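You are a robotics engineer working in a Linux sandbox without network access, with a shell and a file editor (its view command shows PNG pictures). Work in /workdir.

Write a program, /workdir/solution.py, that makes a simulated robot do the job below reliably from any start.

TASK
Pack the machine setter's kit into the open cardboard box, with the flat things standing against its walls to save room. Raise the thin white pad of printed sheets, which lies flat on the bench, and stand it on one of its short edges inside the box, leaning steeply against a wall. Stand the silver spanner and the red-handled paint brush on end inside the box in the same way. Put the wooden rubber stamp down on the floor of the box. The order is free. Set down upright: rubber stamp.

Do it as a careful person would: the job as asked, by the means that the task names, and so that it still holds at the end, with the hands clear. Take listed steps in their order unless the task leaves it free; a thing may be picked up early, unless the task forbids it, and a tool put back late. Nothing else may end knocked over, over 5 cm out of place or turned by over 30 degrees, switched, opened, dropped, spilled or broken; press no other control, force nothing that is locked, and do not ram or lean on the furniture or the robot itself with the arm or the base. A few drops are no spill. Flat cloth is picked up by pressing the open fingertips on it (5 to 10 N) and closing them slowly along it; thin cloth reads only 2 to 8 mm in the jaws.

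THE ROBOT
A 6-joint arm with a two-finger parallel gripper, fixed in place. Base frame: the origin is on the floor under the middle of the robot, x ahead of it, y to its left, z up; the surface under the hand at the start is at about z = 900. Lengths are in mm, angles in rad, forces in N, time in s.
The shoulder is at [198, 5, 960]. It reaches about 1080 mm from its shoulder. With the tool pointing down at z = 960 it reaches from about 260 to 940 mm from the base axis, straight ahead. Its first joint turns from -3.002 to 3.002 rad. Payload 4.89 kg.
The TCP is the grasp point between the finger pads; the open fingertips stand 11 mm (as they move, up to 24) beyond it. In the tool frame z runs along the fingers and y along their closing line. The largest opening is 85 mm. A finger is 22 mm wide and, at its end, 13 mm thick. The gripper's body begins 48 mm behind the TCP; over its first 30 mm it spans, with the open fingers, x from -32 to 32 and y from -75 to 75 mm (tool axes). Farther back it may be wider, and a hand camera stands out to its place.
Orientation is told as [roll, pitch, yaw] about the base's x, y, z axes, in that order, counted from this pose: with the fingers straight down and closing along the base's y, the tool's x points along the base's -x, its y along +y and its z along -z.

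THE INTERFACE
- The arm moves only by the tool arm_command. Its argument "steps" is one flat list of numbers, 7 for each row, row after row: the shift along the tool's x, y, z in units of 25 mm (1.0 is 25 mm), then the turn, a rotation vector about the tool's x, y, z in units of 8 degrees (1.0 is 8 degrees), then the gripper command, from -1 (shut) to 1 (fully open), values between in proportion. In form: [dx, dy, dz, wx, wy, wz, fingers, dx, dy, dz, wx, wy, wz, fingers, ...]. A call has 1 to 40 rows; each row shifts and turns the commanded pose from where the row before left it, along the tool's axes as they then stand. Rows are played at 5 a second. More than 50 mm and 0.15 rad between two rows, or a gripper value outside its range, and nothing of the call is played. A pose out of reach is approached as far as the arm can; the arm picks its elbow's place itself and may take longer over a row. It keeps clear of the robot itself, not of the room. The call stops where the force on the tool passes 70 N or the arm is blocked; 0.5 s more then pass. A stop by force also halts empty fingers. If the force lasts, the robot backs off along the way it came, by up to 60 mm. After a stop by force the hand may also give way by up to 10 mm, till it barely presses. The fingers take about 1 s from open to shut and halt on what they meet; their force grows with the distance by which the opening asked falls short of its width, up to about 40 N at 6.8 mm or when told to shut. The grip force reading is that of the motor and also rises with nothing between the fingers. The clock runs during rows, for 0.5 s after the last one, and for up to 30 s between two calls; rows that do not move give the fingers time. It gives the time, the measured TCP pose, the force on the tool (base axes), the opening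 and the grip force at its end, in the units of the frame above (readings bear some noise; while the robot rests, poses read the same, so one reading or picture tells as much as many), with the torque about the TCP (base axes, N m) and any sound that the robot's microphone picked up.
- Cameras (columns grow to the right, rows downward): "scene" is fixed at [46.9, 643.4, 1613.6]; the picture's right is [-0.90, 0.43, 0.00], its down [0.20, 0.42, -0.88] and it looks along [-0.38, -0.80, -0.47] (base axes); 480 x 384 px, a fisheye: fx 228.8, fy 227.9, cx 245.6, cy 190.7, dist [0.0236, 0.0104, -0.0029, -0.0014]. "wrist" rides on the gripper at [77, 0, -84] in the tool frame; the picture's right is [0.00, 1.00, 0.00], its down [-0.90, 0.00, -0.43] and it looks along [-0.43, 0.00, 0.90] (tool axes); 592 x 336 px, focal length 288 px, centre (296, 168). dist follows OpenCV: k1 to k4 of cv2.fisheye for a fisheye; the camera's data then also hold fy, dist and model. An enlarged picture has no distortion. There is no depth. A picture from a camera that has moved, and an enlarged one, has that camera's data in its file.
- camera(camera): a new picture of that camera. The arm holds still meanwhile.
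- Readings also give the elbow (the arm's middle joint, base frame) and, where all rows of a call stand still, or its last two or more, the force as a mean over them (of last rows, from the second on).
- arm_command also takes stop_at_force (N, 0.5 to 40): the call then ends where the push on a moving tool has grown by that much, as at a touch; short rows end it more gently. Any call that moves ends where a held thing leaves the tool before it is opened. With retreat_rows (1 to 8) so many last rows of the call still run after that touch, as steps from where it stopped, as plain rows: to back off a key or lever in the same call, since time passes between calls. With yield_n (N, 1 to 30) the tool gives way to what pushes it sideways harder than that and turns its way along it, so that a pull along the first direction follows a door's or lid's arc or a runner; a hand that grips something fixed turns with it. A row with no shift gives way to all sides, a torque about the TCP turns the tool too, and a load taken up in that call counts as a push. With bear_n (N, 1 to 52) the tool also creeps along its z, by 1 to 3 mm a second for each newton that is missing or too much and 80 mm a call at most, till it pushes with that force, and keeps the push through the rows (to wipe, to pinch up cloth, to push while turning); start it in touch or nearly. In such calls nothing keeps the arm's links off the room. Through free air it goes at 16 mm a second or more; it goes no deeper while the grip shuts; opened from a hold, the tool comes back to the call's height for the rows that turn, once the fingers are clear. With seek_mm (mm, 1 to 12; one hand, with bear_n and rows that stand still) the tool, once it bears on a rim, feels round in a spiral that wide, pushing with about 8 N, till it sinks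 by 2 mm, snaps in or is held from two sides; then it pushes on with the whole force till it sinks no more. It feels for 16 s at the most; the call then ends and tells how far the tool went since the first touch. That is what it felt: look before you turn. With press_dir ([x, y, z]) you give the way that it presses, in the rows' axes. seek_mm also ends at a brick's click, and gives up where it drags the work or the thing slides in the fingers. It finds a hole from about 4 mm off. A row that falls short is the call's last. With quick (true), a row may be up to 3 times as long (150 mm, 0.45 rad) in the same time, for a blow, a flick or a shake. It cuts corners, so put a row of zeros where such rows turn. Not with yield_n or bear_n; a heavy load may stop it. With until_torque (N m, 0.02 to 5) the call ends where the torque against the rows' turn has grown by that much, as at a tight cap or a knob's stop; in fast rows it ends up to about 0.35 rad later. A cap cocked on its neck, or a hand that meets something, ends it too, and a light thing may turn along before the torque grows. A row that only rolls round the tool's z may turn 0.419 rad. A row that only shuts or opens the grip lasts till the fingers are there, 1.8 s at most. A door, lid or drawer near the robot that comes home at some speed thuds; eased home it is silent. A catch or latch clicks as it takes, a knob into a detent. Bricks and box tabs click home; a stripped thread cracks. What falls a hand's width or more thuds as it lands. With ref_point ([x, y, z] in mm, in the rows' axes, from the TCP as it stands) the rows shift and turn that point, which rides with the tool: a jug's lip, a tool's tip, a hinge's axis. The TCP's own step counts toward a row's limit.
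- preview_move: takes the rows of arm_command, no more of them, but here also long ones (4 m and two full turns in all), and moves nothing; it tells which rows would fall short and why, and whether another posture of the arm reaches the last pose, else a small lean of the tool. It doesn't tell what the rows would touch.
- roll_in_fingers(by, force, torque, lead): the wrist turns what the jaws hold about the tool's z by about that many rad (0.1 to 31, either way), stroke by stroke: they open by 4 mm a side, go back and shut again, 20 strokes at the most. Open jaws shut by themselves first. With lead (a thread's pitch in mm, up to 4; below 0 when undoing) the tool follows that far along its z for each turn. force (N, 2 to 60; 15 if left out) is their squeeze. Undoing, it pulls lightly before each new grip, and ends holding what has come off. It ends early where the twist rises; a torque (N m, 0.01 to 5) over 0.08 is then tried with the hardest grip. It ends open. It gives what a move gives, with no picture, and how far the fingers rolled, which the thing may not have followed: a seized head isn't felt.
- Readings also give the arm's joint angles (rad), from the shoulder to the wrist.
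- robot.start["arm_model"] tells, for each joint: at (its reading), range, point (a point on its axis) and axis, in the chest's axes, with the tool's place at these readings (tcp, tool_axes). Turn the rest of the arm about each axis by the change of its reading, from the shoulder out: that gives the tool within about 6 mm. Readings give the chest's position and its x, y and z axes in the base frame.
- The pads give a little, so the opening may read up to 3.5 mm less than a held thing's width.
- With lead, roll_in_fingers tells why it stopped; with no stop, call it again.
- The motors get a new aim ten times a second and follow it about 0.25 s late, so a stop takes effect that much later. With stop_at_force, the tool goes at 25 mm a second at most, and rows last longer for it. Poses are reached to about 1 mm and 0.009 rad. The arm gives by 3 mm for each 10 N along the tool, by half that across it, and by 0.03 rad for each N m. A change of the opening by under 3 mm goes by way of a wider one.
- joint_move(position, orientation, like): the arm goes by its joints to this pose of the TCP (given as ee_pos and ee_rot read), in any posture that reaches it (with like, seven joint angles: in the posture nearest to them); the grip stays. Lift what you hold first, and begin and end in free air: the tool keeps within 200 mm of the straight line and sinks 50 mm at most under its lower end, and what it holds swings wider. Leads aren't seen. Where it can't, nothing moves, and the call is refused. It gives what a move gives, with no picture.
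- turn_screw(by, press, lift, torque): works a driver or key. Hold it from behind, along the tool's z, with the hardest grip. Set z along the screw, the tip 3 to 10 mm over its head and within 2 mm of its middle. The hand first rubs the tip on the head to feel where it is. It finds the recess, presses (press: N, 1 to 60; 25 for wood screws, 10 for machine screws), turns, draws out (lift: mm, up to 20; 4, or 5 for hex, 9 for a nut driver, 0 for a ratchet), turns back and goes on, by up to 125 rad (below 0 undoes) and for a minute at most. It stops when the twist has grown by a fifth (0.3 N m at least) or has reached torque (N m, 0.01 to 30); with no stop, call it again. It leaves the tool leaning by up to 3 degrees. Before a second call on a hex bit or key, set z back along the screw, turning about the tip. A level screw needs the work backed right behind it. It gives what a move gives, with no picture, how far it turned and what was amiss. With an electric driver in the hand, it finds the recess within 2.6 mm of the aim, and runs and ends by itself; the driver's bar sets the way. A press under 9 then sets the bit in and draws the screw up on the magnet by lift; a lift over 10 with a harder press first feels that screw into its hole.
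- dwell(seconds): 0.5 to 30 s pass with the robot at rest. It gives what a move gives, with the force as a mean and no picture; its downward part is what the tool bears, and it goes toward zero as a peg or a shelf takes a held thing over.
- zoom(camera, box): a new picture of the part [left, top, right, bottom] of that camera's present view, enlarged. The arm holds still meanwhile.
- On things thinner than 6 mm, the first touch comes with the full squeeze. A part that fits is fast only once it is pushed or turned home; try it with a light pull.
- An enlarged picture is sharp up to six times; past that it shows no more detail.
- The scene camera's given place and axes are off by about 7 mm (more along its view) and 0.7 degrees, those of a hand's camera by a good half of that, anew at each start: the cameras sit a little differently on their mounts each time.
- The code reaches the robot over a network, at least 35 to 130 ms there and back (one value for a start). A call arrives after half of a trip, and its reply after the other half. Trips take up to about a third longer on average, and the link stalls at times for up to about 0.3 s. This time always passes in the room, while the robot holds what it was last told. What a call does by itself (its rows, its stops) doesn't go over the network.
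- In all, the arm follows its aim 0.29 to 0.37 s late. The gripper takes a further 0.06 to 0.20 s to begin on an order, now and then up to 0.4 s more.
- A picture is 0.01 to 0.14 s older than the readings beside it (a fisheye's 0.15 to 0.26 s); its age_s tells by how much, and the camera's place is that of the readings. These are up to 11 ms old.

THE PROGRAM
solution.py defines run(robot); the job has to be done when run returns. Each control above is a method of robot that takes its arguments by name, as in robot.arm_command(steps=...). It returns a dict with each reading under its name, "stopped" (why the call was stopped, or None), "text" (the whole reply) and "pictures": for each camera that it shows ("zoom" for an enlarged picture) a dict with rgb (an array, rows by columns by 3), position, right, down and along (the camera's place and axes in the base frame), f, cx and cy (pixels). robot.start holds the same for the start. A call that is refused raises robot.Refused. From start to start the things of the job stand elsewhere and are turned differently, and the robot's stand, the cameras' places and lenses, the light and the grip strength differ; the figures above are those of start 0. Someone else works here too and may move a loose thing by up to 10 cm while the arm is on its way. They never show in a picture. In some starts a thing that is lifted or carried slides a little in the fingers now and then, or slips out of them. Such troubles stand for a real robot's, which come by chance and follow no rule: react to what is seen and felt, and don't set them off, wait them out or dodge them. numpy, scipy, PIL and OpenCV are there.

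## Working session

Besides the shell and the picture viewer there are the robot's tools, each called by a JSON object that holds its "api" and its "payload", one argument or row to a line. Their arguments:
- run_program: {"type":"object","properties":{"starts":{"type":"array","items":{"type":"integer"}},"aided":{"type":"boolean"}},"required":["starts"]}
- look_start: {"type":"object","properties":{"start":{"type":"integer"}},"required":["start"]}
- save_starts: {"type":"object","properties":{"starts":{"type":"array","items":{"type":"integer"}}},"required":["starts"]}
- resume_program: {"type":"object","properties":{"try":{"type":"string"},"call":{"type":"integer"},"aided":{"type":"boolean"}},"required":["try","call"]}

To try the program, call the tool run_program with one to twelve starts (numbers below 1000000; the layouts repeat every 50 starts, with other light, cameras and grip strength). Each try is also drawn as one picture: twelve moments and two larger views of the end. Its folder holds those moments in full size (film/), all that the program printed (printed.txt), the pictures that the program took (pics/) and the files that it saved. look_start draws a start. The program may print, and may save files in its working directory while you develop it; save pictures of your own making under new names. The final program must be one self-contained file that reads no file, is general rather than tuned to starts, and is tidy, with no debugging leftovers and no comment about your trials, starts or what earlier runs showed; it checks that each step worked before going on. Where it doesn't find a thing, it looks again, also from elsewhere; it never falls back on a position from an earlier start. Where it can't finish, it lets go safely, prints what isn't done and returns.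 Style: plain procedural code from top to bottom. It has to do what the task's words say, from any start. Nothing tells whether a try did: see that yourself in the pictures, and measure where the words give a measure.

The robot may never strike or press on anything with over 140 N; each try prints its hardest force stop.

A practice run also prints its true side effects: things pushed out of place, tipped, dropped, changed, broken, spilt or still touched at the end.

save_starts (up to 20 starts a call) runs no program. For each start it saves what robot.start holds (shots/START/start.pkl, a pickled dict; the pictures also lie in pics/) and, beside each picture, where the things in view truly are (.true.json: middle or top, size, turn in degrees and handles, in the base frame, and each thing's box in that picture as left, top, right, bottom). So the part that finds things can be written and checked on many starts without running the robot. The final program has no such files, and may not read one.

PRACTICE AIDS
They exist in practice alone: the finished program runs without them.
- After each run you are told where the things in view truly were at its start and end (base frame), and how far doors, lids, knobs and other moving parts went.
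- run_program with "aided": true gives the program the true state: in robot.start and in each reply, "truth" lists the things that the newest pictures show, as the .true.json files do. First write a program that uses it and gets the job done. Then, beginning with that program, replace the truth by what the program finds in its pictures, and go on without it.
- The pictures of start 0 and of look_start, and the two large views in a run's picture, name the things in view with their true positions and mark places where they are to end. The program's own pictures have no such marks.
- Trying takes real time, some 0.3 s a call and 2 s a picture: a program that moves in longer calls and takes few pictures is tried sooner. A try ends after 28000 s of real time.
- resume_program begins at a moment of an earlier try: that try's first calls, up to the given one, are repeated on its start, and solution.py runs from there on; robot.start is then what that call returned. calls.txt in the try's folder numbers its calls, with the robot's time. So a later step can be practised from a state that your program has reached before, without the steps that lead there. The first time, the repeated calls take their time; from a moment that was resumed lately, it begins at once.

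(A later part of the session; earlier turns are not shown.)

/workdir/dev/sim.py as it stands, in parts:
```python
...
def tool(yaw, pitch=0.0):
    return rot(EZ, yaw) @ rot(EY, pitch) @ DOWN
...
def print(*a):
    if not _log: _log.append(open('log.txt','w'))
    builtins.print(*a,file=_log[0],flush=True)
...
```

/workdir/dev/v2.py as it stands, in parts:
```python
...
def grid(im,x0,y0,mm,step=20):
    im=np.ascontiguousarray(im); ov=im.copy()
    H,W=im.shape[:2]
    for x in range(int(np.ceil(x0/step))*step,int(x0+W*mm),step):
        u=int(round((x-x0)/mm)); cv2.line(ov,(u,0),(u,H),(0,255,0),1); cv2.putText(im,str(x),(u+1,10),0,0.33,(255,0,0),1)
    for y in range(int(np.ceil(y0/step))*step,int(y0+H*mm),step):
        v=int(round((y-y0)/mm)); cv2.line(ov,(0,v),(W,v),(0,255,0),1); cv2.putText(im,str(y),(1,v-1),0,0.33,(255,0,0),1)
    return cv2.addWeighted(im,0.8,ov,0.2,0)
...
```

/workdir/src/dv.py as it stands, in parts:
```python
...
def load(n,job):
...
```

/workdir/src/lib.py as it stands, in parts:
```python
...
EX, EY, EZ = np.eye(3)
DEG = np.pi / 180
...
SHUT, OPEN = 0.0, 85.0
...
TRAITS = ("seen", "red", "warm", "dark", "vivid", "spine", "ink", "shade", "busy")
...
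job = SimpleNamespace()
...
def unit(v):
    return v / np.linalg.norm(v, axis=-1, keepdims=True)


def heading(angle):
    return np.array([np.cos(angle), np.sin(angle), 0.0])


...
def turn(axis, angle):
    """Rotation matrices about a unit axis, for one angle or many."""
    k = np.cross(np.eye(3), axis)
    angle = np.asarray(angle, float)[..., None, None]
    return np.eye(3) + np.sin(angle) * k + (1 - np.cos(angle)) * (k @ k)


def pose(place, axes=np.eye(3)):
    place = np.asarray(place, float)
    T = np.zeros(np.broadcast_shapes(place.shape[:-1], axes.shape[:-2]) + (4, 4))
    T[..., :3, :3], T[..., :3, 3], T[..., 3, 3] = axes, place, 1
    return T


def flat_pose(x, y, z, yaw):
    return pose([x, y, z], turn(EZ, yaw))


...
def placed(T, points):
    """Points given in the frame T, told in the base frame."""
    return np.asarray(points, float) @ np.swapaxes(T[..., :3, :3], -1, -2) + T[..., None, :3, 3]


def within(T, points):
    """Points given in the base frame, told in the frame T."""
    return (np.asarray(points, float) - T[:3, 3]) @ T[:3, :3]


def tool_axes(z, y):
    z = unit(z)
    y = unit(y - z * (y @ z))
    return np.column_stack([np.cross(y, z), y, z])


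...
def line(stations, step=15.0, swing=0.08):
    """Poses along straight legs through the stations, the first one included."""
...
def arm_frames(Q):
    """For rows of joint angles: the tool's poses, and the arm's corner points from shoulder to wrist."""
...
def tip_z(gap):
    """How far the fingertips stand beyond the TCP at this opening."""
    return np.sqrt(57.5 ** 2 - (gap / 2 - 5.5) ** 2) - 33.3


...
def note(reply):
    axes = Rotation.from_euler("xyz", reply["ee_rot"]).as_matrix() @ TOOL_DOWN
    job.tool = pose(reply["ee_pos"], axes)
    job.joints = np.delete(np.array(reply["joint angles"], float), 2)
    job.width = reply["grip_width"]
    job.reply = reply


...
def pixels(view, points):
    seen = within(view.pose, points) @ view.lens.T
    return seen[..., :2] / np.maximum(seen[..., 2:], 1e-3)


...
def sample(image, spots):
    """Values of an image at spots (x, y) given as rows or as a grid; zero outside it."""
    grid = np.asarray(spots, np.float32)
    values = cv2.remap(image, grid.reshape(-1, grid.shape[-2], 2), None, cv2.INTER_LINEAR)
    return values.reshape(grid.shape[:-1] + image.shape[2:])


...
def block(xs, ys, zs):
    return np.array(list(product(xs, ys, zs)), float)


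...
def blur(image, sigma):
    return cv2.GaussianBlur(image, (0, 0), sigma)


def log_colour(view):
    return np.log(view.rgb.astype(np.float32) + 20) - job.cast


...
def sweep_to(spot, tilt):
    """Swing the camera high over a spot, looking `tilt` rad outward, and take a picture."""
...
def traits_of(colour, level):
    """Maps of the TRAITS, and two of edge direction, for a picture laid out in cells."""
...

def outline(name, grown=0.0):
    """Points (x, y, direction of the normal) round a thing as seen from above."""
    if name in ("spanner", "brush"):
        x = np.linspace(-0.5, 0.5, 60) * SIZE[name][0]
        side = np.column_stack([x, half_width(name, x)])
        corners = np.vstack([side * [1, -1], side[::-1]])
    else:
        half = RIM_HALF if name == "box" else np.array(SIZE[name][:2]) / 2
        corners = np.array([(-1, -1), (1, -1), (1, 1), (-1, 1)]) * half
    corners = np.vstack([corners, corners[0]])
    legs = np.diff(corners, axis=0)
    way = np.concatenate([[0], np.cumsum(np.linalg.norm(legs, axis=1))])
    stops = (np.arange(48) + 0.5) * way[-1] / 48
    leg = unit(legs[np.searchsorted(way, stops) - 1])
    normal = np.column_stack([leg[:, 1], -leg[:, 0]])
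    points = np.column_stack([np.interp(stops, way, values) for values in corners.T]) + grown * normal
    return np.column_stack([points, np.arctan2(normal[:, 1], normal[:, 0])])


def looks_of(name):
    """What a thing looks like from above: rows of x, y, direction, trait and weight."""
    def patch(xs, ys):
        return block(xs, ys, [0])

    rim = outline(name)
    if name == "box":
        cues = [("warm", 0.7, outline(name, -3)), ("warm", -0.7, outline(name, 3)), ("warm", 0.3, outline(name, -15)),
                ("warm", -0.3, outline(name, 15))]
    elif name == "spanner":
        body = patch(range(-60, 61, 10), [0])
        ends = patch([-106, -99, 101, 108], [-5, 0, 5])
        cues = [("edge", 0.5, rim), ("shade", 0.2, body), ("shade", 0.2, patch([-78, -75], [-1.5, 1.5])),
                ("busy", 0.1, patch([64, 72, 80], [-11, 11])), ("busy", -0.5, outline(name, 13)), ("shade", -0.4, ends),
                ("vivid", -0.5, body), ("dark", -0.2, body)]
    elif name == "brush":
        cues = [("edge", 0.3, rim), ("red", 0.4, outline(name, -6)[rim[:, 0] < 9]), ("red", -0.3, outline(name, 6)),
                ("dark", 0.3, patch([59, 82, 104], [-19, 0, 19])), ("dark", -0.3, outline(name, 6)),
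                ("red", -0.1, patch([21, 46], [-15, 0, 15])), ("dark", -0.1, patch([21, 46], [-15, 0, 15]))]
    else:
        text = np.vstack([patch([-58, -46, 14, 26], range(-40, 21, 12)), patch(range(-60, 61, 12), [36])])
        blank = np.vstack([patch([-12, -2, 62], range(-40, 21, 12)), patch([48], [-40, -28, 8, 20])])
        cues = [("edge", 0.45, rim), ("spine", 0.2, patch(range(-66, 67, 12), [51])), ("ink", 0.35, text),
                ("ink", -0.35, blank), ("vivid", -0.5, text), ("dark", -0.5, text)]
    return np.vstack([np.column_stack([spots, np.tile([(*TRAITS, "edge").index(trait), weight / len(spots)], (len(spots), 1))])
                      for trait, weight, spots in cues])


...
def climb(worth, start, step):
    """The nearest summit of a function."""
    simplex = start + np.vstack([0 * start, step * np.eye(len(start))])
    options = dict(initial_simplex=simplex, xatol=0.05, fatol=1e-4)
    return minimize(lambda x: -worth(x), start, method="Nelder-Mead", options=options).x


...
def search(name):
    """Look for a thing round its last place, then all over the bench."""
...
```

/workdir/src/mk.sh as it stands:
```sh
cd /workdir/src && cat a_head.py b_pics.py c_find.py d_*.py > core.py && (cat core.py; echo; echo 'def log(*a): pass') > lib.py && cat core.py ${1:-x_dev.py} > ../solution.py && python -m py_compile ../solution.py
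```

View /workdir/tmp_mast.png

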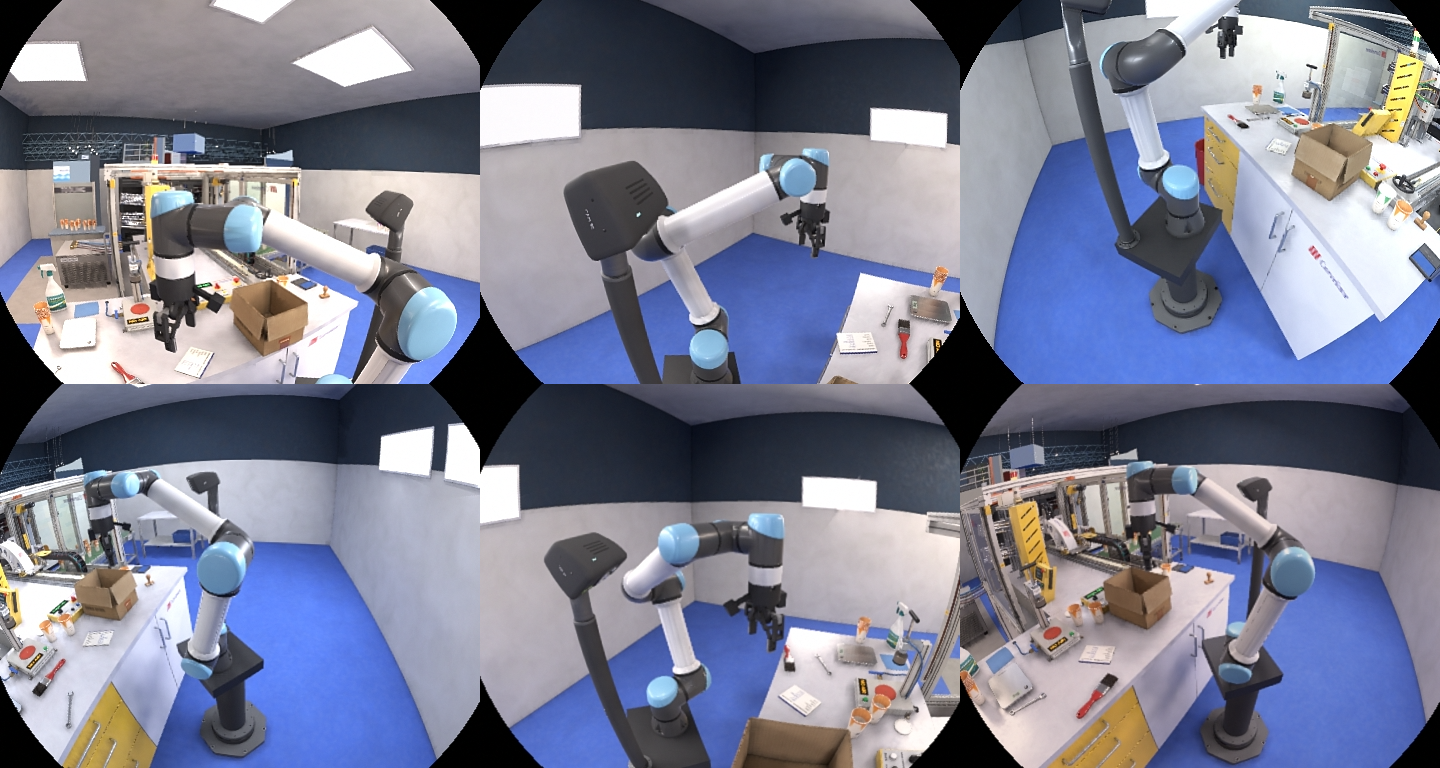

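```bash
cd /workdir && python - <<'E'
import pickle,numpy as np,cv2
def ray(s,px):
    p=pickle.load(open(f'shots/{s}/start.pkl','rb'))['pictures']['scene']
    K=np.array([[p['f'],0,p['cx']],[0,p.get('fy',p['f']),p['cy']],[0,0,1.]])
    u=cv2.fisheye.undistortPoints(np.array([[px]],float),K,np.array(p['dist'],float))[0,0]
    d=np.array(p['right'])*u[0]+np.array(p['down'])*u[1]+np.array(p['along']); return np.array(p['position']),d/np.linalg.norm(d),p
def tri(obs):
    A=np.zeros((3,3));b=np.zeros(3)
    for s,px in obs:
        o,d,_=ray(s,px); M=np.eye(3)-np.outer(d,d); A+=M;b+=M@o
    x=np.linalg.solve(A,b); print(x.round(),[round(np.linalg.norm(np.cross(x-ray(s,px)[0],ray(s,px)[1]))) for s,px in obs]); return x
tri([(34,(137,210)),(31,(106,178)),(6,(390,210)),(43,(204,98)),(15,(294,106))])
tri([(9,(168,240)),(31,(172,372))])
tri([(34,(137,262)),(31,(101,212)),(6,(396,232)),(9,(112,12))])
for s,a,b in ((34,(86,185),(190,215)),(31,(66,160),(146,170)),(6,(367,208),(413,208))):
    o,d,_=ray(s,a); _,e,_=ray(s,b); print(np.linalg.norm(d-e)*np.linalg.norm(o-[-90,-150,1500]))
E
```

```text
[ -61. -198. 1534.] [7, 9, 25, 24, 9]
[ -30. -194.  863.] [5, 5]
[ -78. -179. 1469.] [30, 12, 26, 60]
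177.70472173884872
178.37823086010863
140.21378961199082
```

```bash
cd /workdir/src && cat > x_prev.py <<'E'

def log(*a): pass
def run(robot):
    import re,pickle
    job.__dict__.update(robot=robot, camera_fix=np.eye(4), calibrated=False, cast=0, held=None, things={}, packed=[], gap=SHUT)
    note(robot.start); job.aim=job.tool
    sweep_to(620*heading(-0.9),-6*DEG)
    def rows(poses):
        steps=[]; aim=job.aim
        for T in poses:
            change = np.linalg.inv(aim) @ T
            spin = Rotation.from_matrix(change[:3, :3]).as_rotvec()
            steps += [*(change[:3, 3] / 25), *(spin / (8 * DEG)), -1]; aim=T
        return [float(v) for v in steps]
    q0=job.joints; out=[]
    for q2,q3 in ((-0.3,1.45),(-0.1,1.4),(-0.1,1.7),(-0.1,2.0),(0.1,1.1),(0.1,1.5),(0.1,1.9),(0.3,0.85),(0.3,1.3),(0.3,1.8),(0.55,0.6),(0.55,1.3),(0.8,0.9),(1.0,0.6),(1.3,0.5)):
        qa=np.array([-1.2,q2,q3,q2+q3,1.57,q0[5]]); 
        Q=np.vstack([np.linspace(q0,qa,6)[1:],qa+np.linspace(0,1,36)[1:,None]*[-1.05,0,0,0,0,0]])
        r=robot.preview_move(steps=rows(arm_frames(Q)[0]))
        m=re.search(r'row (\d+): ([^;]*)',r['text'])
        out.append((q2,q3,round(Q[int(m[1])-1,0],2) if m else None, m[2][-8:] if m else ''))
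    print([(a,b,None if c is None else float(c),d) for a,b,c,d in out])
E
sh mk.sh x_prev.py
```

```text
(no output)
```

{"api": "run_program", "payload": {
  "starts": [6,7,11,0,3,9],
  "aided": true
}}

```text
start 6: the program ran to its end; ended at 8 s after 17 calls; force stops 0; side effects: none; picture: runs/020_start6/film.png
truly, at the start (base frame, mm): pad of moulding recipe sheets middle [555.0, -111.0, 903.0], turned 90.0 degrees; open cardboard box middle [320.0, -383.0, 1000.0], turned 132.0 degrees; spanner middle [985.0, 280.0, 904.0], turned 107.0 degrees; paint brush middle [731.0, 84.0, 908.0], turned 163.0 degrees; rubber stamp middle [25.0, -760.0, 939.0], turned 23.0 degrees
truly, at the end (base frame, mm): pad of moulding recipe sheets middle [555.0, -111.0, 903.0], turned 90.0 degrees; open cardboard box middle [320.0, -383.0, 1000.0], turned 132.0 degrees; spanner middle [985.0, 280.0, 904.0], turned 107.0 degrees; paint brush middle [731.0, 84.0, 908.0], turned 163.0 degrees; rubber stamp middle [25.0, -760.0, 939.0], turned 23.0 degrees; cup lid middle [354.0, -715.0, 1004.0], turned -130.0 degrees
[(-0.3, 1.45, -1.53, "t's body"), (-0.1, 1.4, -1.62, "t's body"), (-0.1, 1.7, -2.04, "t's body"), (-0.1, 2.0, -1.95, "t's body"), (0.1, 1.1, -1.77, "t's body"), (0.1, 1.5, -2.01, "t's body"), (0.1, 1.9, -2.01, "t's body"), (0.3, 0.85, -1.92, "t's body"), (0.3, 1.3, -1.92, "t's body"), (0.3, 1.8, -1.92, "t's body"), (0.55, 0.6, -1.98, "t's body"), (0.55, 1.3, -1.98, "t's body"), (0.8, 0.9, -2.13, "t's body"), (1.0, 0.6, None, ''), (1.3, 0.5, None, '')]

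start 7: the program ran to its end; ended at 9 s after 17 calls; force stops 0; side effects: none; picture: runs/020_start7/film.png
truly, at the start (base frame, mm): pad of moulding recipe sheets middle [480.0, -272.0, 903.0], turned 112.0 degrees; open cardboard box middle [369.0, -515.0, 1000.0], turned -45.0 degrees; spanner middle [950.0, 134.0, 904.0], turned 51.0 degrees; paint brush middle [680.0, -16.0, 908.0], turned -135.0 degrees; rubber stamp middle [61.0, -810.0, 939.0], turned 29.0 degrees; carton top [370.0, -511.0, 906.0], turned -45.0 degrees
truly, at the end (base frame, mm): pad of moulding recipe sheets middle [480.0, -272.0, 903.0], turned 112.0 degrees; open cardboard box middle [369.0, -515.0, 1000.0], turned -45.0 degrees; spanner middle [950.0, 134.0, 904.0], turned 51.0 degrees; paint brush middle [680.0, -16.0, 908.0], turned -135.0 degrees; rubber stamp middle [61.0, -810.0, 939.0], turned 29.0 degrees; carton top [370.0, -511.0, 906.0], turned -45.0 degrees
[(-0.3, 1.45, -1.5, "t's body"), (-0.1, 1.4, -1.8, "t's body"), (-0.1, 1.7, -2.04, "t's body"), (-0.1, 2.0, -1.98, "t's body"), (0.1, 1.1, -1.83, "t's body"), (0.1, 1.5, -2.01, "t's body"), (0.1, 1.9, -2.01, "t's body"), (0.3, 0.85, -1.92, "t's body"), (0.3, 1.3, -1.92, "t's body"), (0.3, 1.8, -1.92, "t's body"), (0.55, 0.6, -1.98, "t's body"), (0.55, 1.3, -1.98, "t's body"), (0.8, 0.9, -2.13, "t's body"), (1.0, 0.6, None, ''), (1.3, 0.5, None, '')]

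start 11: the program ran to its end; ended at 9 s after 17 calls; force stops 0; side effects: none; picture: runs/020_start11/film.png
truly, at the start (base frame, mm): pad of moulding recipe sheets middle [563.0, -213.0, 903.0], turned -97.0 degrees; open cardboard box middle [491.0, -516.0, 1000.0], turned 49.0 degrees; spanner middle [861.0, 45.0, 904.0], turned -32.0 degrees; paint brush middle [842.0, -98.0, 908.0], turned -55.0 degrees; rubber stamp middle [161.0, -753.0, 939.0], turned 166.0 degrees; cup lid middle [398.0, -759.0, 1004.0], turned -130.0 degrees
truly, at the end (base frame, mm): pad of moulding recipe sheets middle [563.0, -213.0, 903.0], turned -97.0 degrees; open cardboard box middle [491.0, -516.0, 1000.0], turned 49.0 degrees; spanner middle [861.0, 45.0, 904.0], turned -32.0 degrees; paint brush middle [842.0, -98.0, 908.0], turned -55.0 degrees; rubber stamp middle [161.0, -753.0, 939.0], turned 166.0 degrees; carton top [487.0, -515.0, 906.0], turned 49.0 degrees; cup lid middle [398.0, -759.0, 1004.0], turned -130.0 degrees
[(-0.3, 1.45, -1.44, "t's body"), (-0.1, 1.4, -1.71, "t's body"), (-0.1, 1.7, -2.01, "t's body"), (-0.1, 2.0, -1.95, "t's body"), (0.1, 1.1, -1.77, "t's body"), (0.1, 1.5, -2.01, "t's body"), (0.1, 1.9, -2.01, "t's body"), (0.3, 0.85, -1.92, "t's body"), (0.3, 1.3, -1.92, "t's body"), (0.3, 1.8, -1.92, "t's body"), (0.55, 0.6, -1.98, "t's body"), (0.55, 1.3, -1.98, "t's body"), (0.8, 0.9, -2.13, "t's body"), (1.0, 0.6, None, ''), (1.3, 0.5, None, '')]

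start 0: the program ran to its end; ended at 8 s after 17 calls; force stops 0; side effects: none; picture: runs/020_start0/film.png
truly, at the start (base frame, mm): pad of moulding recipe sheets middle [565.0, -149.0, 903.0], turned -154.0 degrees; open cardboard box middle [399.0, -501.0, 1000.0], turned 125.0 degrees; paint brush middle [703.0, -59.0, 908.0], turned 128.0 degrees; rubber stamp middle [202.0, -706.0, 939.0], turned -163.0 degrees; carton top [398.0, -504.0, 906.0], turned 125.0 degrees; cup lid middle [351.0, -782.0, 1004.0], turned -130.0 degrees
truly, at the end (base frame, mm): pad of moulding recipe sheets middle [565.0, -149.0, 903.0], turned -154.0 degrees; open cardboard box middle [399.0, -501.0, 1000.0], turned 125.0 degrees; paint brush middle [703.0, -59.0, 908.0], turned 128.0 degrees; rubber stamp middle [202.0, -706.0, 939.0], turned -163.0 degrees; carton top [398.0, -504.0, 906.0], turned 125.0 degrees
[(-0.3, 1.45, -1.53, "t's body"), (-0.1, 1.4, -1.74, "t's body"), (-0.1, 1.7, -2.04, "t's body"), (-0.1, 2.0, -1.95, "t's body"), (0.1, 1.1, -1.83, "t's body"), (0.1, 1.5, -2.01, "t's body"), (0.1, 1.9, -2.01, "t's body"), (0.3, 0.85, -1.92, "t's body"), (0.3, 1.3, -1.92, "t's body"), (0.3, 1.8, -1.92, "t's body"), (0.55, 0.6, -1.98, "t's body"), (0.55, 1.3, -1.98, "t's body"), (0.8, 0.9, -2.13, "t's body"), (1.0, 0.6, None, ''), (1.3, 0.5, None, '')]

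start 3: the program ran to its end; ended at 10 s after 17 calls; force stops 0; side effects: none; picture: runs/020_start3/film.png
truly, at the start (base frame, mm): pad of moulding recipe sheets middle [572.0, -300.0, 903.0], turned 26.0 degrees; open cardboard box middle [450.0, -531.0, 1000.0], turned 121.0 degrees; spanner middle [988.0, 198.0, 904.0], turned 89.0 degrees; paint brush middle [880.0, -90.0, 908.0], turned -41.0 degrees; rubber stamp middle [67.0, -803.0, 939.0], turned 179.0 degrees; carton top [448.0, -534.0, 906.0], turned 121.0 degrees
truly, at the end (base frame, mm): pad of moulding recipe sheets middle [572.0, -300.0, 903.0], turned 26.0 degrees; open cardboard box middle [450.0, -531.0, 1000.0], turned 121.0 degrees; spanner middle [988.0, 198.0, 904.0], turned 89.0 degrees; paint brush middle [880.0, -90.0, 908.0], turned -41.0 degrees; rubber stamp middle [67.0, -803.0, 939.0], turned 179.0 degrees; carton top [448.0, -534.0, 906.0], turned 121.0 degrees
[(-0.3, 1.45, -1.56, "t's body"), (-0.1, 1.4, -1.77, "t's body"), (-0.1, 1.7, -2.01, "t's body"), (-0.1, 2.0, -1.98, "t's body"), (0.1, 1.1, -1.83, "t's body"), (0.1, 1.5, -2.01, "t's body"), (0.1, 1.9, -2.01, "t's body"), (0.3, 0.85, -1.92, "t's body"), (0.3, 1.3, -1.92, "t's body"), (0.3, 1.8, -1.92, "t's body"), (0.55, 0.6, -1.98, "t's body"), (0.55, 1.3, -1.98, "t's body"), (0.8, 0.9, -2.13, "t's body"), (1.0, 0.6, None, ''), (1.3, 0.5, None, '')]

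start 9: the program ran to its end; ended at 12 s after 18 calls; force stops 0; side effects: none; picture: runs/020_start9/film.png
truly, at the start (base frame, mm): pad of moulding recipe sheets middle [285.0, 594.0, 903.0], turned 84.0 degrees; open cardboard box middle [548.0, 421.0, 1000.0], turned 59.0 degrees; spanner middle [90.0, 912.0, 904.0], turned -136.0 degrees; paint brush middle [-19.0, 792.0, 908.0], turned -42.0 degrees; rubber stamp middle [1006.0, 288.0, 939.0], turned 139.0 degrees
truly, at the end (base frame, mm): open cardboard box middle [548.0, 421.0, 1000.0], turned 59.0 degrees; rubber stamp middle [1006.0, 288.0, 939.0], turned 139.0 degrees
[(-0.3, 1.45, -1.38, "t's body"), (-0.1, 1.4, -2.01, "t's body"), (-0.1, 1.7, -2.04, "t's body"), (-0.1, 2.0, -1.95, "t's body"), (0.1, 1.1, -2.04, "t's body"), (0.1, 1.5, -2.01, "t's body"), (0.1, 1.9, -2.01, "t's body"), (0.3, 0.85, -1.92, "t's body"), (0.3, 1.3, -1.92, "t's body"), (0.3, 1.8, -1.92, "t's body"), (0.55, 0.6, -1.98, "t's body"), (0.55, 1.3, -1.98, "t's body"), (0.8, 0.9, -2.13, "t's body"), (1.0, 0.6, None, ''), (1.3, 0.5, None, '')]
```

```bash
cd /workdir/src && sh mk.sh && cat > t9.py <<'E'
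from lib import *
D=[(-0.3,1.45,-1.38),(-0.3,1.45,-1.56),(-0.1,1.4,-1.62),(-0.1,1.7,-2.01),(-0.1,2.0,-1.95),(0.1,1.1,-1.77),(0.1,1.5,-2.01),(0.1,1.9,-2.01),(0.3,0.85,-1.92),(0.3,1.3,-1.92),(0.3,1.8,-1.92),(0.55,0.6,-1.98),(0.55,1.3,-1.98),(0.8,0.9,-2.13),(1.0,0.6,-2.25),(0.8,0.88,-1.8)]
for q2,q3,q1 in D:
    c=arm_frames(np.array([[q1+0.015,q2,q3,q2+q3,1.57,2.6]]))[1]; spots=np.linspace(0,1,7)[:,None]
    P=np.concatenate([c[:,i,None]*(1-spots)+c[:,i+1,None]*spots for i in range(5)],1)[0]; R=np.repeat([54, 60, 44, 48, 45],7)
    m=np.hypot(P[:,0]+80,P[:,1]+198)-R; h=np.linalg.norm(P-[-62,-198,1530],axis=1)-R
    print(q2,q3,q1,'mast',m.min().round(),m.argmin()//7,P[m.argmin()].round(),'head',h.min().round(),h.argmin()//7)
E
python t9.py
```

```text
-0.3 1.45 -1.38 mast 134.0 2 [  95. -169. 1499.] head 119.0 2
-0.3 1.45 -1.56 mast 102.0 3 [  66. -232. 1526.] head 85.0 3
-0.1 1.4 -1.62 mast 89.0 2 [  53. -209. 1453.] head 95.0 2
-0.1 1.7 -2.01 mast 6.0 2 [ -30. -199. 1375.] head 114.0 2
-0.1 2.0 -1.95 mast 23.0 2 [ -13. -191. 1298.] head 187.0 2
0.1 1.1 -1.77 mast 57.0 2 [  19. -221. 1454.] head 69.0 2
0.1 1.5 -2.01 mast 2.0 2 [ -38. -217. 1377.] head 112.0 2
0.1 1.9 -2.01 mast 5.0 2 [ -31. -201. 1301.] head 171.0 2
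0.3 0.85 -1.92 mast 24.0 2 [ -20. -231. 1419.] head 79.0 2
0.3 1.3 -1.92 mast 27.0 2 [ -24. -242. 1362.] head 133.0 2
0.3 1.8 -1.92 mast 24.0 2 [ -18. -225. 1300.] head 139.0 1
0.55 0.6 -1.98 mast -5.0 1 [ -25. -205. 1322.] head 148.0 2
0.55 1.3 -1.98 mast -5.0 1 [ -25. -205. 1322.] head 151.0 1
0.8 0.9 -2.13 mast 5.0 1 [ -98. -261. 1256.] head 223.0 1
1.0 0.6 -2.25 mast 56.0 1 [-143. -295. 1190.] head 303.0 1
0.8 0.88 -1.8 mast 65.0 1 [  -5. -298. 1256.] head 237.0 1
```

```bash
cd /workdir/src && cat > v5.py <<'E'
from dv import *
rows=[]
for spec in sys.argv[1:]:
    r,ns=spec.split(':'); d=pickle.load(open(f'/workdir/runs/{r}/dump.pkl','rb'))
    rows.append(np.hstack([cv2.resize(d['views'][int(n)].rgb,None,fx=0.62,fy=0.62,interpolation=cv2.INTER_AREA) for n in ns.split(',')]))
cv2.imwrite('/workdir/tmp.png',np.vstack(rows)[...,::-1])
E
python v5.py 015_start10:24,25,26,27 015_start4:24,25,26,27 015_start10:35,36,37,38 015_start4:30,31,32,33 015_start10:43,44,45,46
```

```text
(no output)
```

View /workdir/tmp.png

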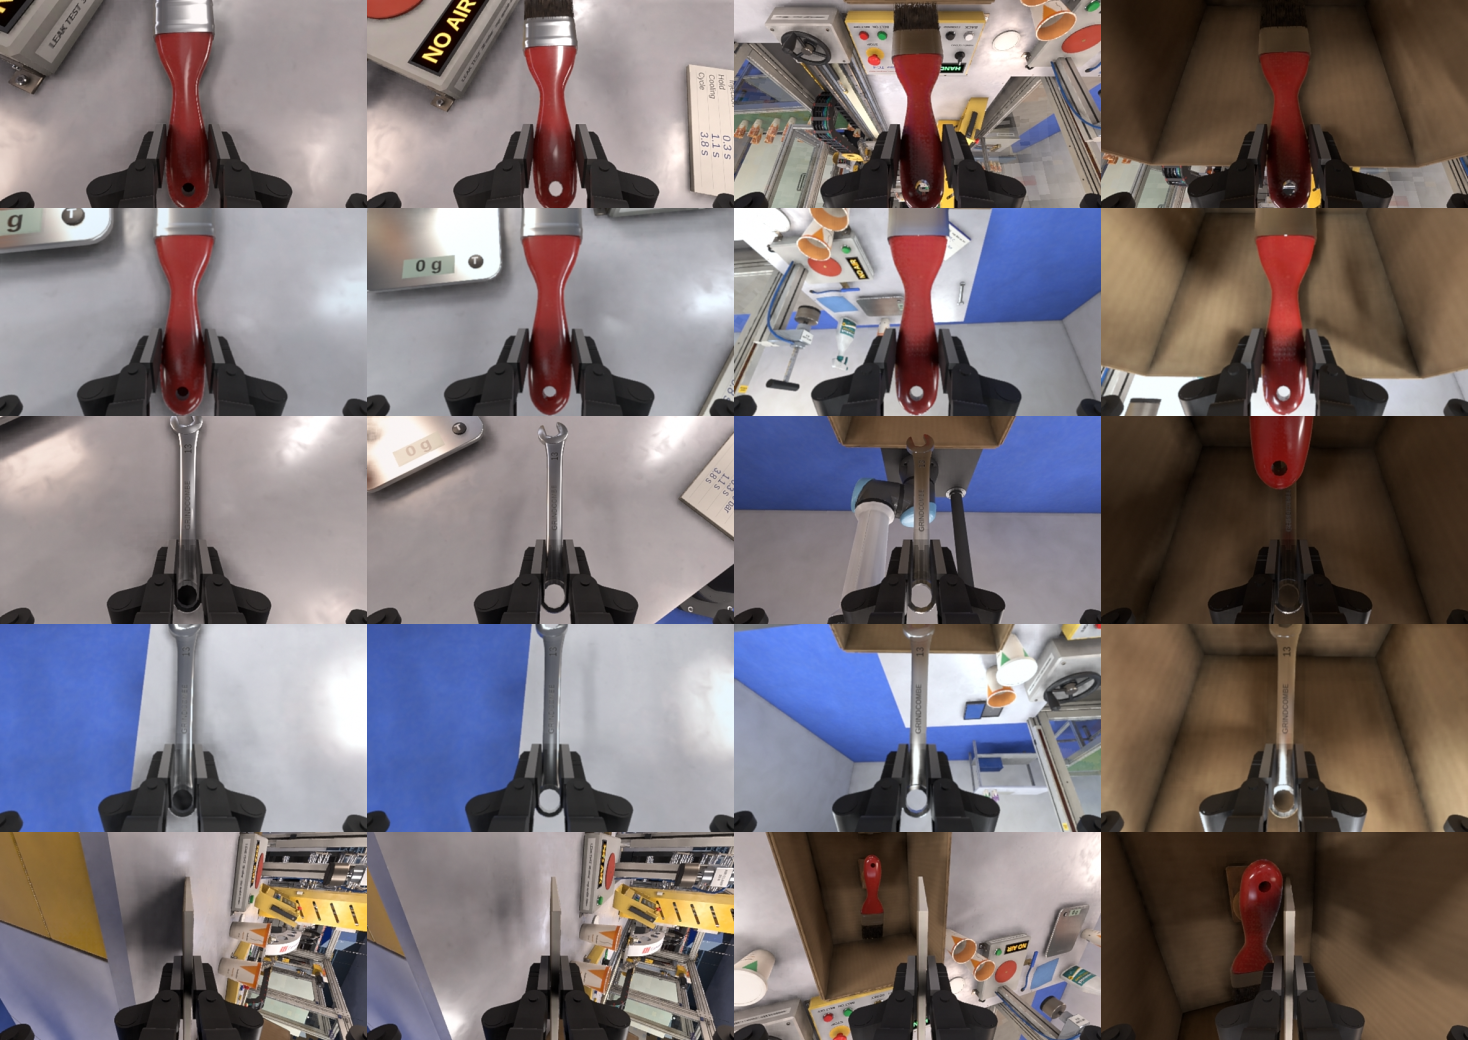

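```bash
cd /workdir/src && python - <<'E'
from dv import *
import lib as L
from lib import *
# lay the held views out on the true plane of the thing, to read off its outline as seen from the hand
tiles=[]
for r,n in (('015_start4',24),('015_start3',24),('015_start4',30),('015_start10',35),('015_start8',33),('015_start7',56)):
    d=pickle.load(open(f'/workdir/runs/{r}/dump.pkl','rb')); v=d['views'][n]; t=v.tr[v.held]
    T=flat_pose(*t['centre'][:2],900+(10 if v.held=='brush' else 5),t['yaw']*DEG)
    x,y=np.meshgrid(np.arange(-125,125,0.2),np.arange(-30,30,0.2))
    im=sample(v.rgb,pixels(v,placed(T,np.dstack([x,y,0*x])))).copy()
    im=np.uint8(255*(im/255)**0.6)
    for p in outline(v.held): cv2.circle(im,(int((p[0]+125)*5),int((p[1]+30)*5)),2,(0,255,0),-1)
    for k in range(-120,121,10): cv2.line(im,((k+125)*5,0),((k+125)*5,8 if k%50 else 20),(255,255,0))
    tiles.append(im[30:-30] if v.held=='spanner' and 0 else im)
cv2.imwrite('/workdir/tmp.png',cv2.resize(np.vstack(tiles),None,fx=0.75,fy=0.75,interpolation=cv2.INTER_AREA)[...,::-1])
E
```

```text
(no output)
```

View /workdir/tmp.png

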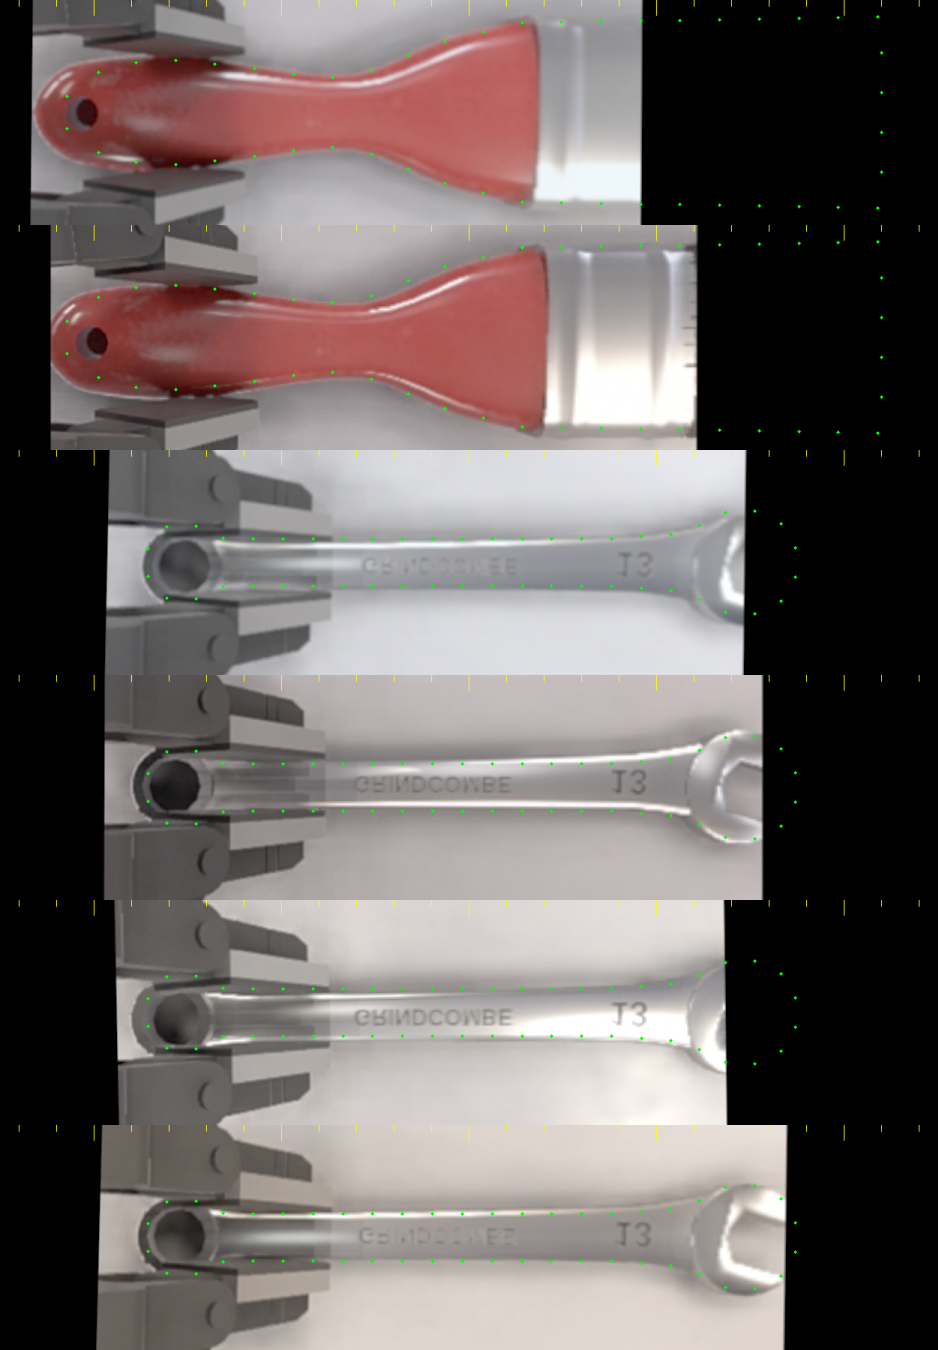

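```bash
cd /workdir/src && cat > c_grip.py <<'E'


def close_looks(name):
    """What the spanner or the brush looks like from near: rows of x, y, direction, trait, weight and z."""
    def circle(x, radius, span=np.pi):
        angles = np.pi + np.linspace(-span, span, 14)
        return np.column_stack([x + radius * np.cos(angles), radius * np.sin(angles), angles])

    rim = outline(name, 0, 120)
    if name == "spanner":
        cues = [("edge", 0.45, rim[np.abs(rim[:, 0] + 5) < 55], 0.5), ("edge", 0.3, rim[rim[:, 0] > 50], 0.5),
                ("edge", 0.15, circle(-76.5, 10.5, 1.7), 3), ("edge", 0.2, circle(-76.5, 6.5), 1)]
    else:
        handle = (rim[:, 0] > -100) & (rim[:, 0] < 12)
        across = np.arange(-18, 19, 4)
        cues = [("edge", 0.4, rim[rim[:, 0] > -100], 1.5), ("edge", 0.1, circle(-96.5, 13, 1.3), 6),
                ("edge", 0.1, block([14], across, [0]), 8.5), ("edge", 0.05, circle(-97.5, 4), 6),
                ("red", 0.25, outline(name, -2, 120)[handle], 1.5), ("red", -0.25, outline(name, 2, 120)[handle], 1.5),
                ("red", 0.1, block([11.5], across, [0]), 8.5), ("red", -0.1, block([16.5], across, [0]), 8.5)]
    return probe_rows(cues)


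def fit_close(name, views, poses_for, grids):
    """The likeliest (likeness, numbers) for the spanner or the brush, among the poses that rows of numbers stand for.

    poses_for(view, numbers) gives the poses in the base frame, and grids the values to try for each number.
    """
    looks = close_looks(name)
    points = looks[:, [0, 1, 5]]
    ahead = points + np.column_stack([-np.sin(looks[:, 2]), np.cos(looks[:, 2]), 0 * looks[:, 2]])
    maps = []
    for view in views:
        traits = traits_of(blur(log_colour(view), 1.0), 0)
        maps.append(np.dstack([traits[TRAITS.index("red")], traits[-2], traits[-1]]) * view.free[..., None])

    def likeness(numbers):
        total = 0
        for view, layers in zip(views, maps):
            poses = poses_for(view, numbers)
            spots = pixels(view, placed(poses, points))
            u, v = np.moveaxis(unit(pixels(view, placed(poses, ahead)) - spots), -1, 0)
            red, straight, diagonal = np.moveaxis(sample(layers, spots), -1, 0)
            edge = straight * (v * v - u * u) - diagonal * 2 * u * v
            total = total + np.where(looks[:, 3] == len(TRAITS), edge, red) @ looks[:, 4]
        return total / len(views)

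    steps = np.array([grid[1] - grid[0] for grid in grids])
    trials = np.array(list(product(*grids)))
    scores = np.concatenate([likeness(part) for part in np.array_split(trials, len(trials) // 1000 + 1)])
    fits = [climb(lambda x: likeness(x[None] * steps)[0], trial / steps, 0.7) * steps for trial in trials[np.argsort(-scores)[:6]]]
    return max(((likeness(fit[None])[0], fit) for fit in fits), key=lambda entry: entry[0])


def grip_seen(views):
    """How the spanner or the brush now sits in the fingers, in which it can pivot and slide: (likeness, grip)."""
    x, _, z = within(job.grip, [0, 0, tip_z(job.width) - 4])
    pivot = pose([x, 0, z])

    def grips(numbers):
        pitch, yaw, *slide = numbers.T
        change = pose(np.zeros(3), turn(EY, pitch * DEG) @ turn(EZ, yaw * DEG)) @ pose(np.column_stack(slide))
        return centred @ pivot @ change @ np.linalg.inv(pivot)

    centred = pose(job.grip[:3, 3] * [1, 0, 1], tool_axes(job.grip[:3, 2] * [1, 0, 1], job.grip[:3, 1] * EY))
    grids = [np.arange(-24, 25, 3), np.arange(-4, 5, 2), np.arange(-15, 31, 3), np.array([-0.6, 0.6]), np.arange(-3, 4, 3)]
    likeness, numbers = fit_close(job.held, views, lambda view, numbers: view.tool @ grips(numbers), grids)
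    job.dbg = numbers
    return likeness, grips(numbers[None])[0]
E
python - <<'E'
import re
s=open('c_find.py').read()
s=s.replace('def outline(name, grown=0.0):','def outline(name, grown=0.0, count=48):').replace('stops = (np.arange(48) + 0.5) * way[-1] / 48','stops = (np.arange(count) + 0.5) * way[-1] / count')
s=s.replace('''    return np.vstack([np.column_stack([spots, np.tile([(*TRAITS, "edge").index(trait), weight / len(spots)], (len(spots), 1))])
                      for trait, weight, spots in cues])
''','''    return probe_rows(cues)
''')
s=s.replace('''def looks_of(name):''','''def probe_rows(cues):
    """One row for each spot of each cue (trait, weight, spots, ...); the spots share their cue's weight."""
    return np.array([(*spot, (*TRAITS, "edge").index(trait), weight / len(spots), *more)
                     for trait, weight, spots, *more in cues for spot in spots])


def looks_of(name):''')
open('c_find.py','w').write(s)
E
sed -i 's/c_find.py d_/c_find.py c_grip.py d_/' mk.sh && sh mk.sh && cat > t10.py <<'E'
from dv import *
import lib as L
from lib import *
import glob
for r in sys.argv[1:]:
    d=pickle.load(open(f'/workdir/runs/{r}/dump.pkl','rb')); job.__dict__.update(d['job'])
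    for v in d['views']:
        if v.held in('spanner','brush') and v.held in v.tr and v.width>5:
            t=v.tr[v.held]; job.held,job.grip,job.width=v.held,v.grip,v.width
            if t['foot_top_z'][0]<915: continue
            t0=time.time(); s,g=grip_seen([v]); T=v.tool@g; M=v.tool@v.grip
            tilt=lambda T: np.degrees(np.arcsin(abs(T[2,0]))) if T[2,2]>0 else 180-np.degrees(np.arcsin(abs(T[2,0])))
            print(r[4:],v.n,v.held[:3],f"{s:.2f}",job.dbg.round(1),'err',within(T,t['centre']).round(1),f"tilt {tilt(T):.0f} true {t['tilt']} model {tilt(M):.0f} merr",within(M,t['centre']).round(0),f'{time.time()-t0:.1f}s')
E
python t10.py 015_start{2,3,4,6,7,8,10,11} 014_start{0,5}
```

```text
start2 25 bru 0.64 [ 3.7 -0.5  5.1 -0.3  0.8] err [-4.7  1.2  2.3] tilt 4 true 0 model 0 merr [ 0. -0. -1.] 1.2s
start2 26 bru 0.62 [ 5.9 -0.3 -3.4 -0.6 -2.2] err [0.8 0.1 1.3] tilt 82 true 81 model 76 merr [-3. -1. -7.] 0.8s
start2 35 spa 0.52 [ 0.6  1.5  0.8 -1.6  1.3] err [-1.5  1.2 -1.6] tilt 1 true 1 model 0 merr [-1.  0. -1.] 0.5s
start2 36 spa 0.31 [ 9.6  1.3  1.8 -0.9  2.4] err [-1.2  0.4  4.5] tilt 86 true 77 model 76 merr [-0.  0. -1.] 0.5s
start3 25 bru 0.69 [-0.1  0.1  0.2 -0.2  2.3] err [ 0.1 -0.2 -2.8] tilt 0 true 0 model 0 merr [ 0. -1. -0.] 0.8s
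start3 26 bru 0.62 [ 1.3 -0.8  5.1 -1.4 -4. ] err [-4.1  2.2  4.6] tilt 77 true 76 model 76 merr [ 1. -0. -1.] 0.8s
start3 38 spa 0.63 [-2.   1.4 -0.3 -2.2 -4.5] err [-4.   2.4  2.5] tilt 2 true 1 model 0 merr [-4.  2. -1.] 0.5s
start3 39 spa 0.44 [13.3  2.  14.7 -2.2  3.7] err [-17.6   2.    6.5] tilt 88 true 77 model 76 merr [-3.  1. -0.] 0.5s
start4 25 bru 0.68 [-1.2  0.3  0.4  0.2  1.7] err [ 4.3  0.1 -3.6] tilt 1 true 0 model 0 merr [ 5.  1. -0.] 0.9s
start4 26 bru 0.70 [-0.8 -0.2  1.2 -1.7  1.7] err [ 3.4  2.1 -3. ] tilt 75 true 76 model 76 merr [ 5.  0. -0.] 0.8s
start4 31 spa 0.55 [ 0.  -1.   0.9  2.3 -3.5] err [-0.2 -1.7  2.9] tilt 0 true 1 model 0 merr [ 1.  1. -1.] 0.5s
start4 32 spa 0.42 [12.8 -0.3  0.2  0.4  3.7] err [ 0.8 -0.3  6.5] tilt 89 true 77 model 76 merr [ 1.  1. -1.] 0.5s
start6 29 bru 0.65 [  1.   -0.6  -1.5   0.6 -10.9] err [ 0.9 -0.6 10.1] tilt 1 true 0 model 0 merr [-1. -0. -0.] 0.9s
start6 30 bru 0.61 [ 4.3  0.1  0.5 -1.8 -5.9] err [-0.9  1.7  3.9] tilt 72 true 76 model 76 merr [-1. -1. -0.] 0.7s
start6 43 spa 0.55 [-1.7  0.4 -1.2  0.1 -0.9] err [ 0.7 -0.  -0.7] tilt 2 true 1 model 0 merr [-0.  0. -0.] 0.5s
start6 44 spa 0.35 [ 1.4 -0.2  1.3 -0.4  3.2] err [-0.8  0.7 -2.5] tilt 77 true 77 model 76 merr [ 0. -0. -1.] 0.5s
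start7 51 bru 0.67 [-0.3 -1.9 -0.8 -1.8  4.3] err [ 3.1  1.1 -5.5] tilt 0 true 0 model 0 merr [ 2.  0. -1.] 0.8s
start7 52 bru 0.70 [-3.1 -1.5 -1.  -0.9  2. ] err [ 3.1 -0.1 -6.1] tilt 73 true 76 model 76 merr [ 2.  1. -1.] 0.8s
start7 57 spa 0.51 [-3.4 -1.5 -0.4  1.1 -2.9] err [ 1.6 -0.7 -0.4] tilt 4 true 0 model 0 merr [ 2.  2. -1.] 0.6s
start7 58 spa 0.36 [ 3.7 -1.2  1.4 -1.1  7.5] err [ 0.8  1.2 -5.3] tilt 80 true 77 model 76 merr [ 2.  2. -1.] 0.5s
start8 25 bru 0.67 [ 3.7 -1.3  5.6 -0.8  0.4] err [-2.7  1.7  3.3] tilt 4 true 0 model 0 merr [ 3.  0. -1.] 0.7s
start8 26 bru 0.66 [-2.  -0.2 -1.7  0.8  1.6] err [ 3.9 -1.4 -5. ] tilt 74 true 76 model 76 merr [ 2.  0. -1.] 0.7s
start8 31 spa 0.40 [10.9 -1.8  5.2  1.7 -7.9] err [-2.1 -0.8  8.4] tilt 11 true 1 model 0 merr [ 3. -0. -0.] 0.5s
start8 34 spa 0.48 [ 1.1  0.5 -0.4  1.4 -1.4] err [ 0.8 -0.2  1.6] tilt 1 true 1 model 0 merr [ 0.  2. -1.] 0.5s
start8 35 spa 0.29 [ 1.2  1.2 -1.5 -1.4 -1.3] err [1.5 1.6 2.1] tilt 77 true 77 model 76 merr [-0.  1. -0.] 0.5s
start10 25 bru 0.65 [ 9.4  1.6 -1.8 -0.1  0.3] err [ 5.5  1.  -5. ] tilt 9 true 11 model 0 merr [  2.   2. -16.] 0.7s
start10 26 bru 0.73 [15.3  1.8  0.6 -1.2 -4.1] err [ 3.6  1.5 -2.1] tilt 92 true 94 model 76 merr [ -1.   1. -24.] 0.8s
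start10 33 spa 0.49 [  9.2  -3.6   2.3   0.1 -15.3] err [ 1.5  1.1 16.9] tilt 9 true 1 model 0 merr [ 3.  1. -0.] 0.5s
start10 36 spa 0.54 [ 5.8  0.4  0.2 -0.3  1.3] err [ 2.2  0.7 -3.6] tilt 6 true 7 model 0 merr [ 1.  1. -7.] 0.5s
start10 37 spa 0.47 [14.9  0.   1.2  0.3  6.5] err [ 2.3  0.4 -6.1] tilt 91 true 89 model 76 merr [  0.   1. -12.] 0.5s
start11 25 bru 0.64 [-2.2 -0.6  0.6  0.6  1.4] err [ 1.9 -1.6 -4. ] tilt 2 true 0 model 0 merr [ 3. -2. -0.] 0.9s
start11 26 bru 0.68 [ 1.3 -0.5  2.1 -0.3  2.6] err [ 0.3 -1.1 -2.1] tilt 77 true 76 model 76 merr [ 2. -2. -1.] 0.8s
start11 31 spa 0.45 [ 2.8  0.6 -0.8  0.5  6. ] err [-1.5 -0.2 -4.7] tilt 3 true 1 model 0 merr [-3.  1. -1.] 0.7s
start11 32 spa 0.43 [12.2 -0.7  1.6  0.1  2.9] err [-3.5  0.9  4.7] tilt 88 true 77 model 76 merr [-3.  1. -1.] 0.5s
start0 25 bru 0.61 [-3.3 -1.2 -5.1  0.4 -0.6] err [ 2.1 -2.2 -3.3] tilt 4 true 0 model 0 merr [-3. -2. -0.] 0.8s
start0 26 bru 0.62 [ 0.3  0.2 -5.8  1.7 -3.4] err [ 0.5 -2.   1.1] tilt 76 true 76 model 76 merr [-5.  1. -3.] 0.8s
start0 31 spa 0.38 [-3.3  5.   2.  -2.3 -4.2] err [0.6 3.2 3. ] tilt 3 true 1 model 0 merr [ 3.  0. -1.] 0.6s
start0 36 spa 0.53 [ 3.1  0.6 -0.3  0.2  4.9] err [ 0.1 -0.4 -3.2] tilt 3 true 1 model 0 merr [-0.  0. -1.] 0.6s
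start0 37 spa 0.40 [ 9.3 -0.9  0.2 -0.   1.2] err [-0.7  0.8  5.6] tilt 85 true 77 model 76 merr [-1.  0. -1.] 0.5s
start5 25 bru 0.58 [ 9.8 -2.9  9.4  1.  -2.9] err [-13.    1.2  12.7] tilt 10 true 0 model 0 merr [-3. -0. -1.] 0.8s
start5 26 bru 0.60 [ 0.7 -1.  -5.8 -0.6  2.3] err [ 1.9  0.8 -2.6] tilt 77 true 77 model 76 merr [-4. -0. -1.] 0.7s
start5 31 spa 0.50 [ 0.1 -0.7  0.5 -0.1  1. ] err [-2.1  0.  -1. ] tilt 0 true 1 model 0 merr [-2. -1. -0.] 0.5s
start5 32 spa 0.32 [11.8 -0.1  2.5  0.5  3.2] err [-3.2 -0.8  4.6] tilt 88 true 77 model 76 merr [-1. -1. -1.] 0.7s
```

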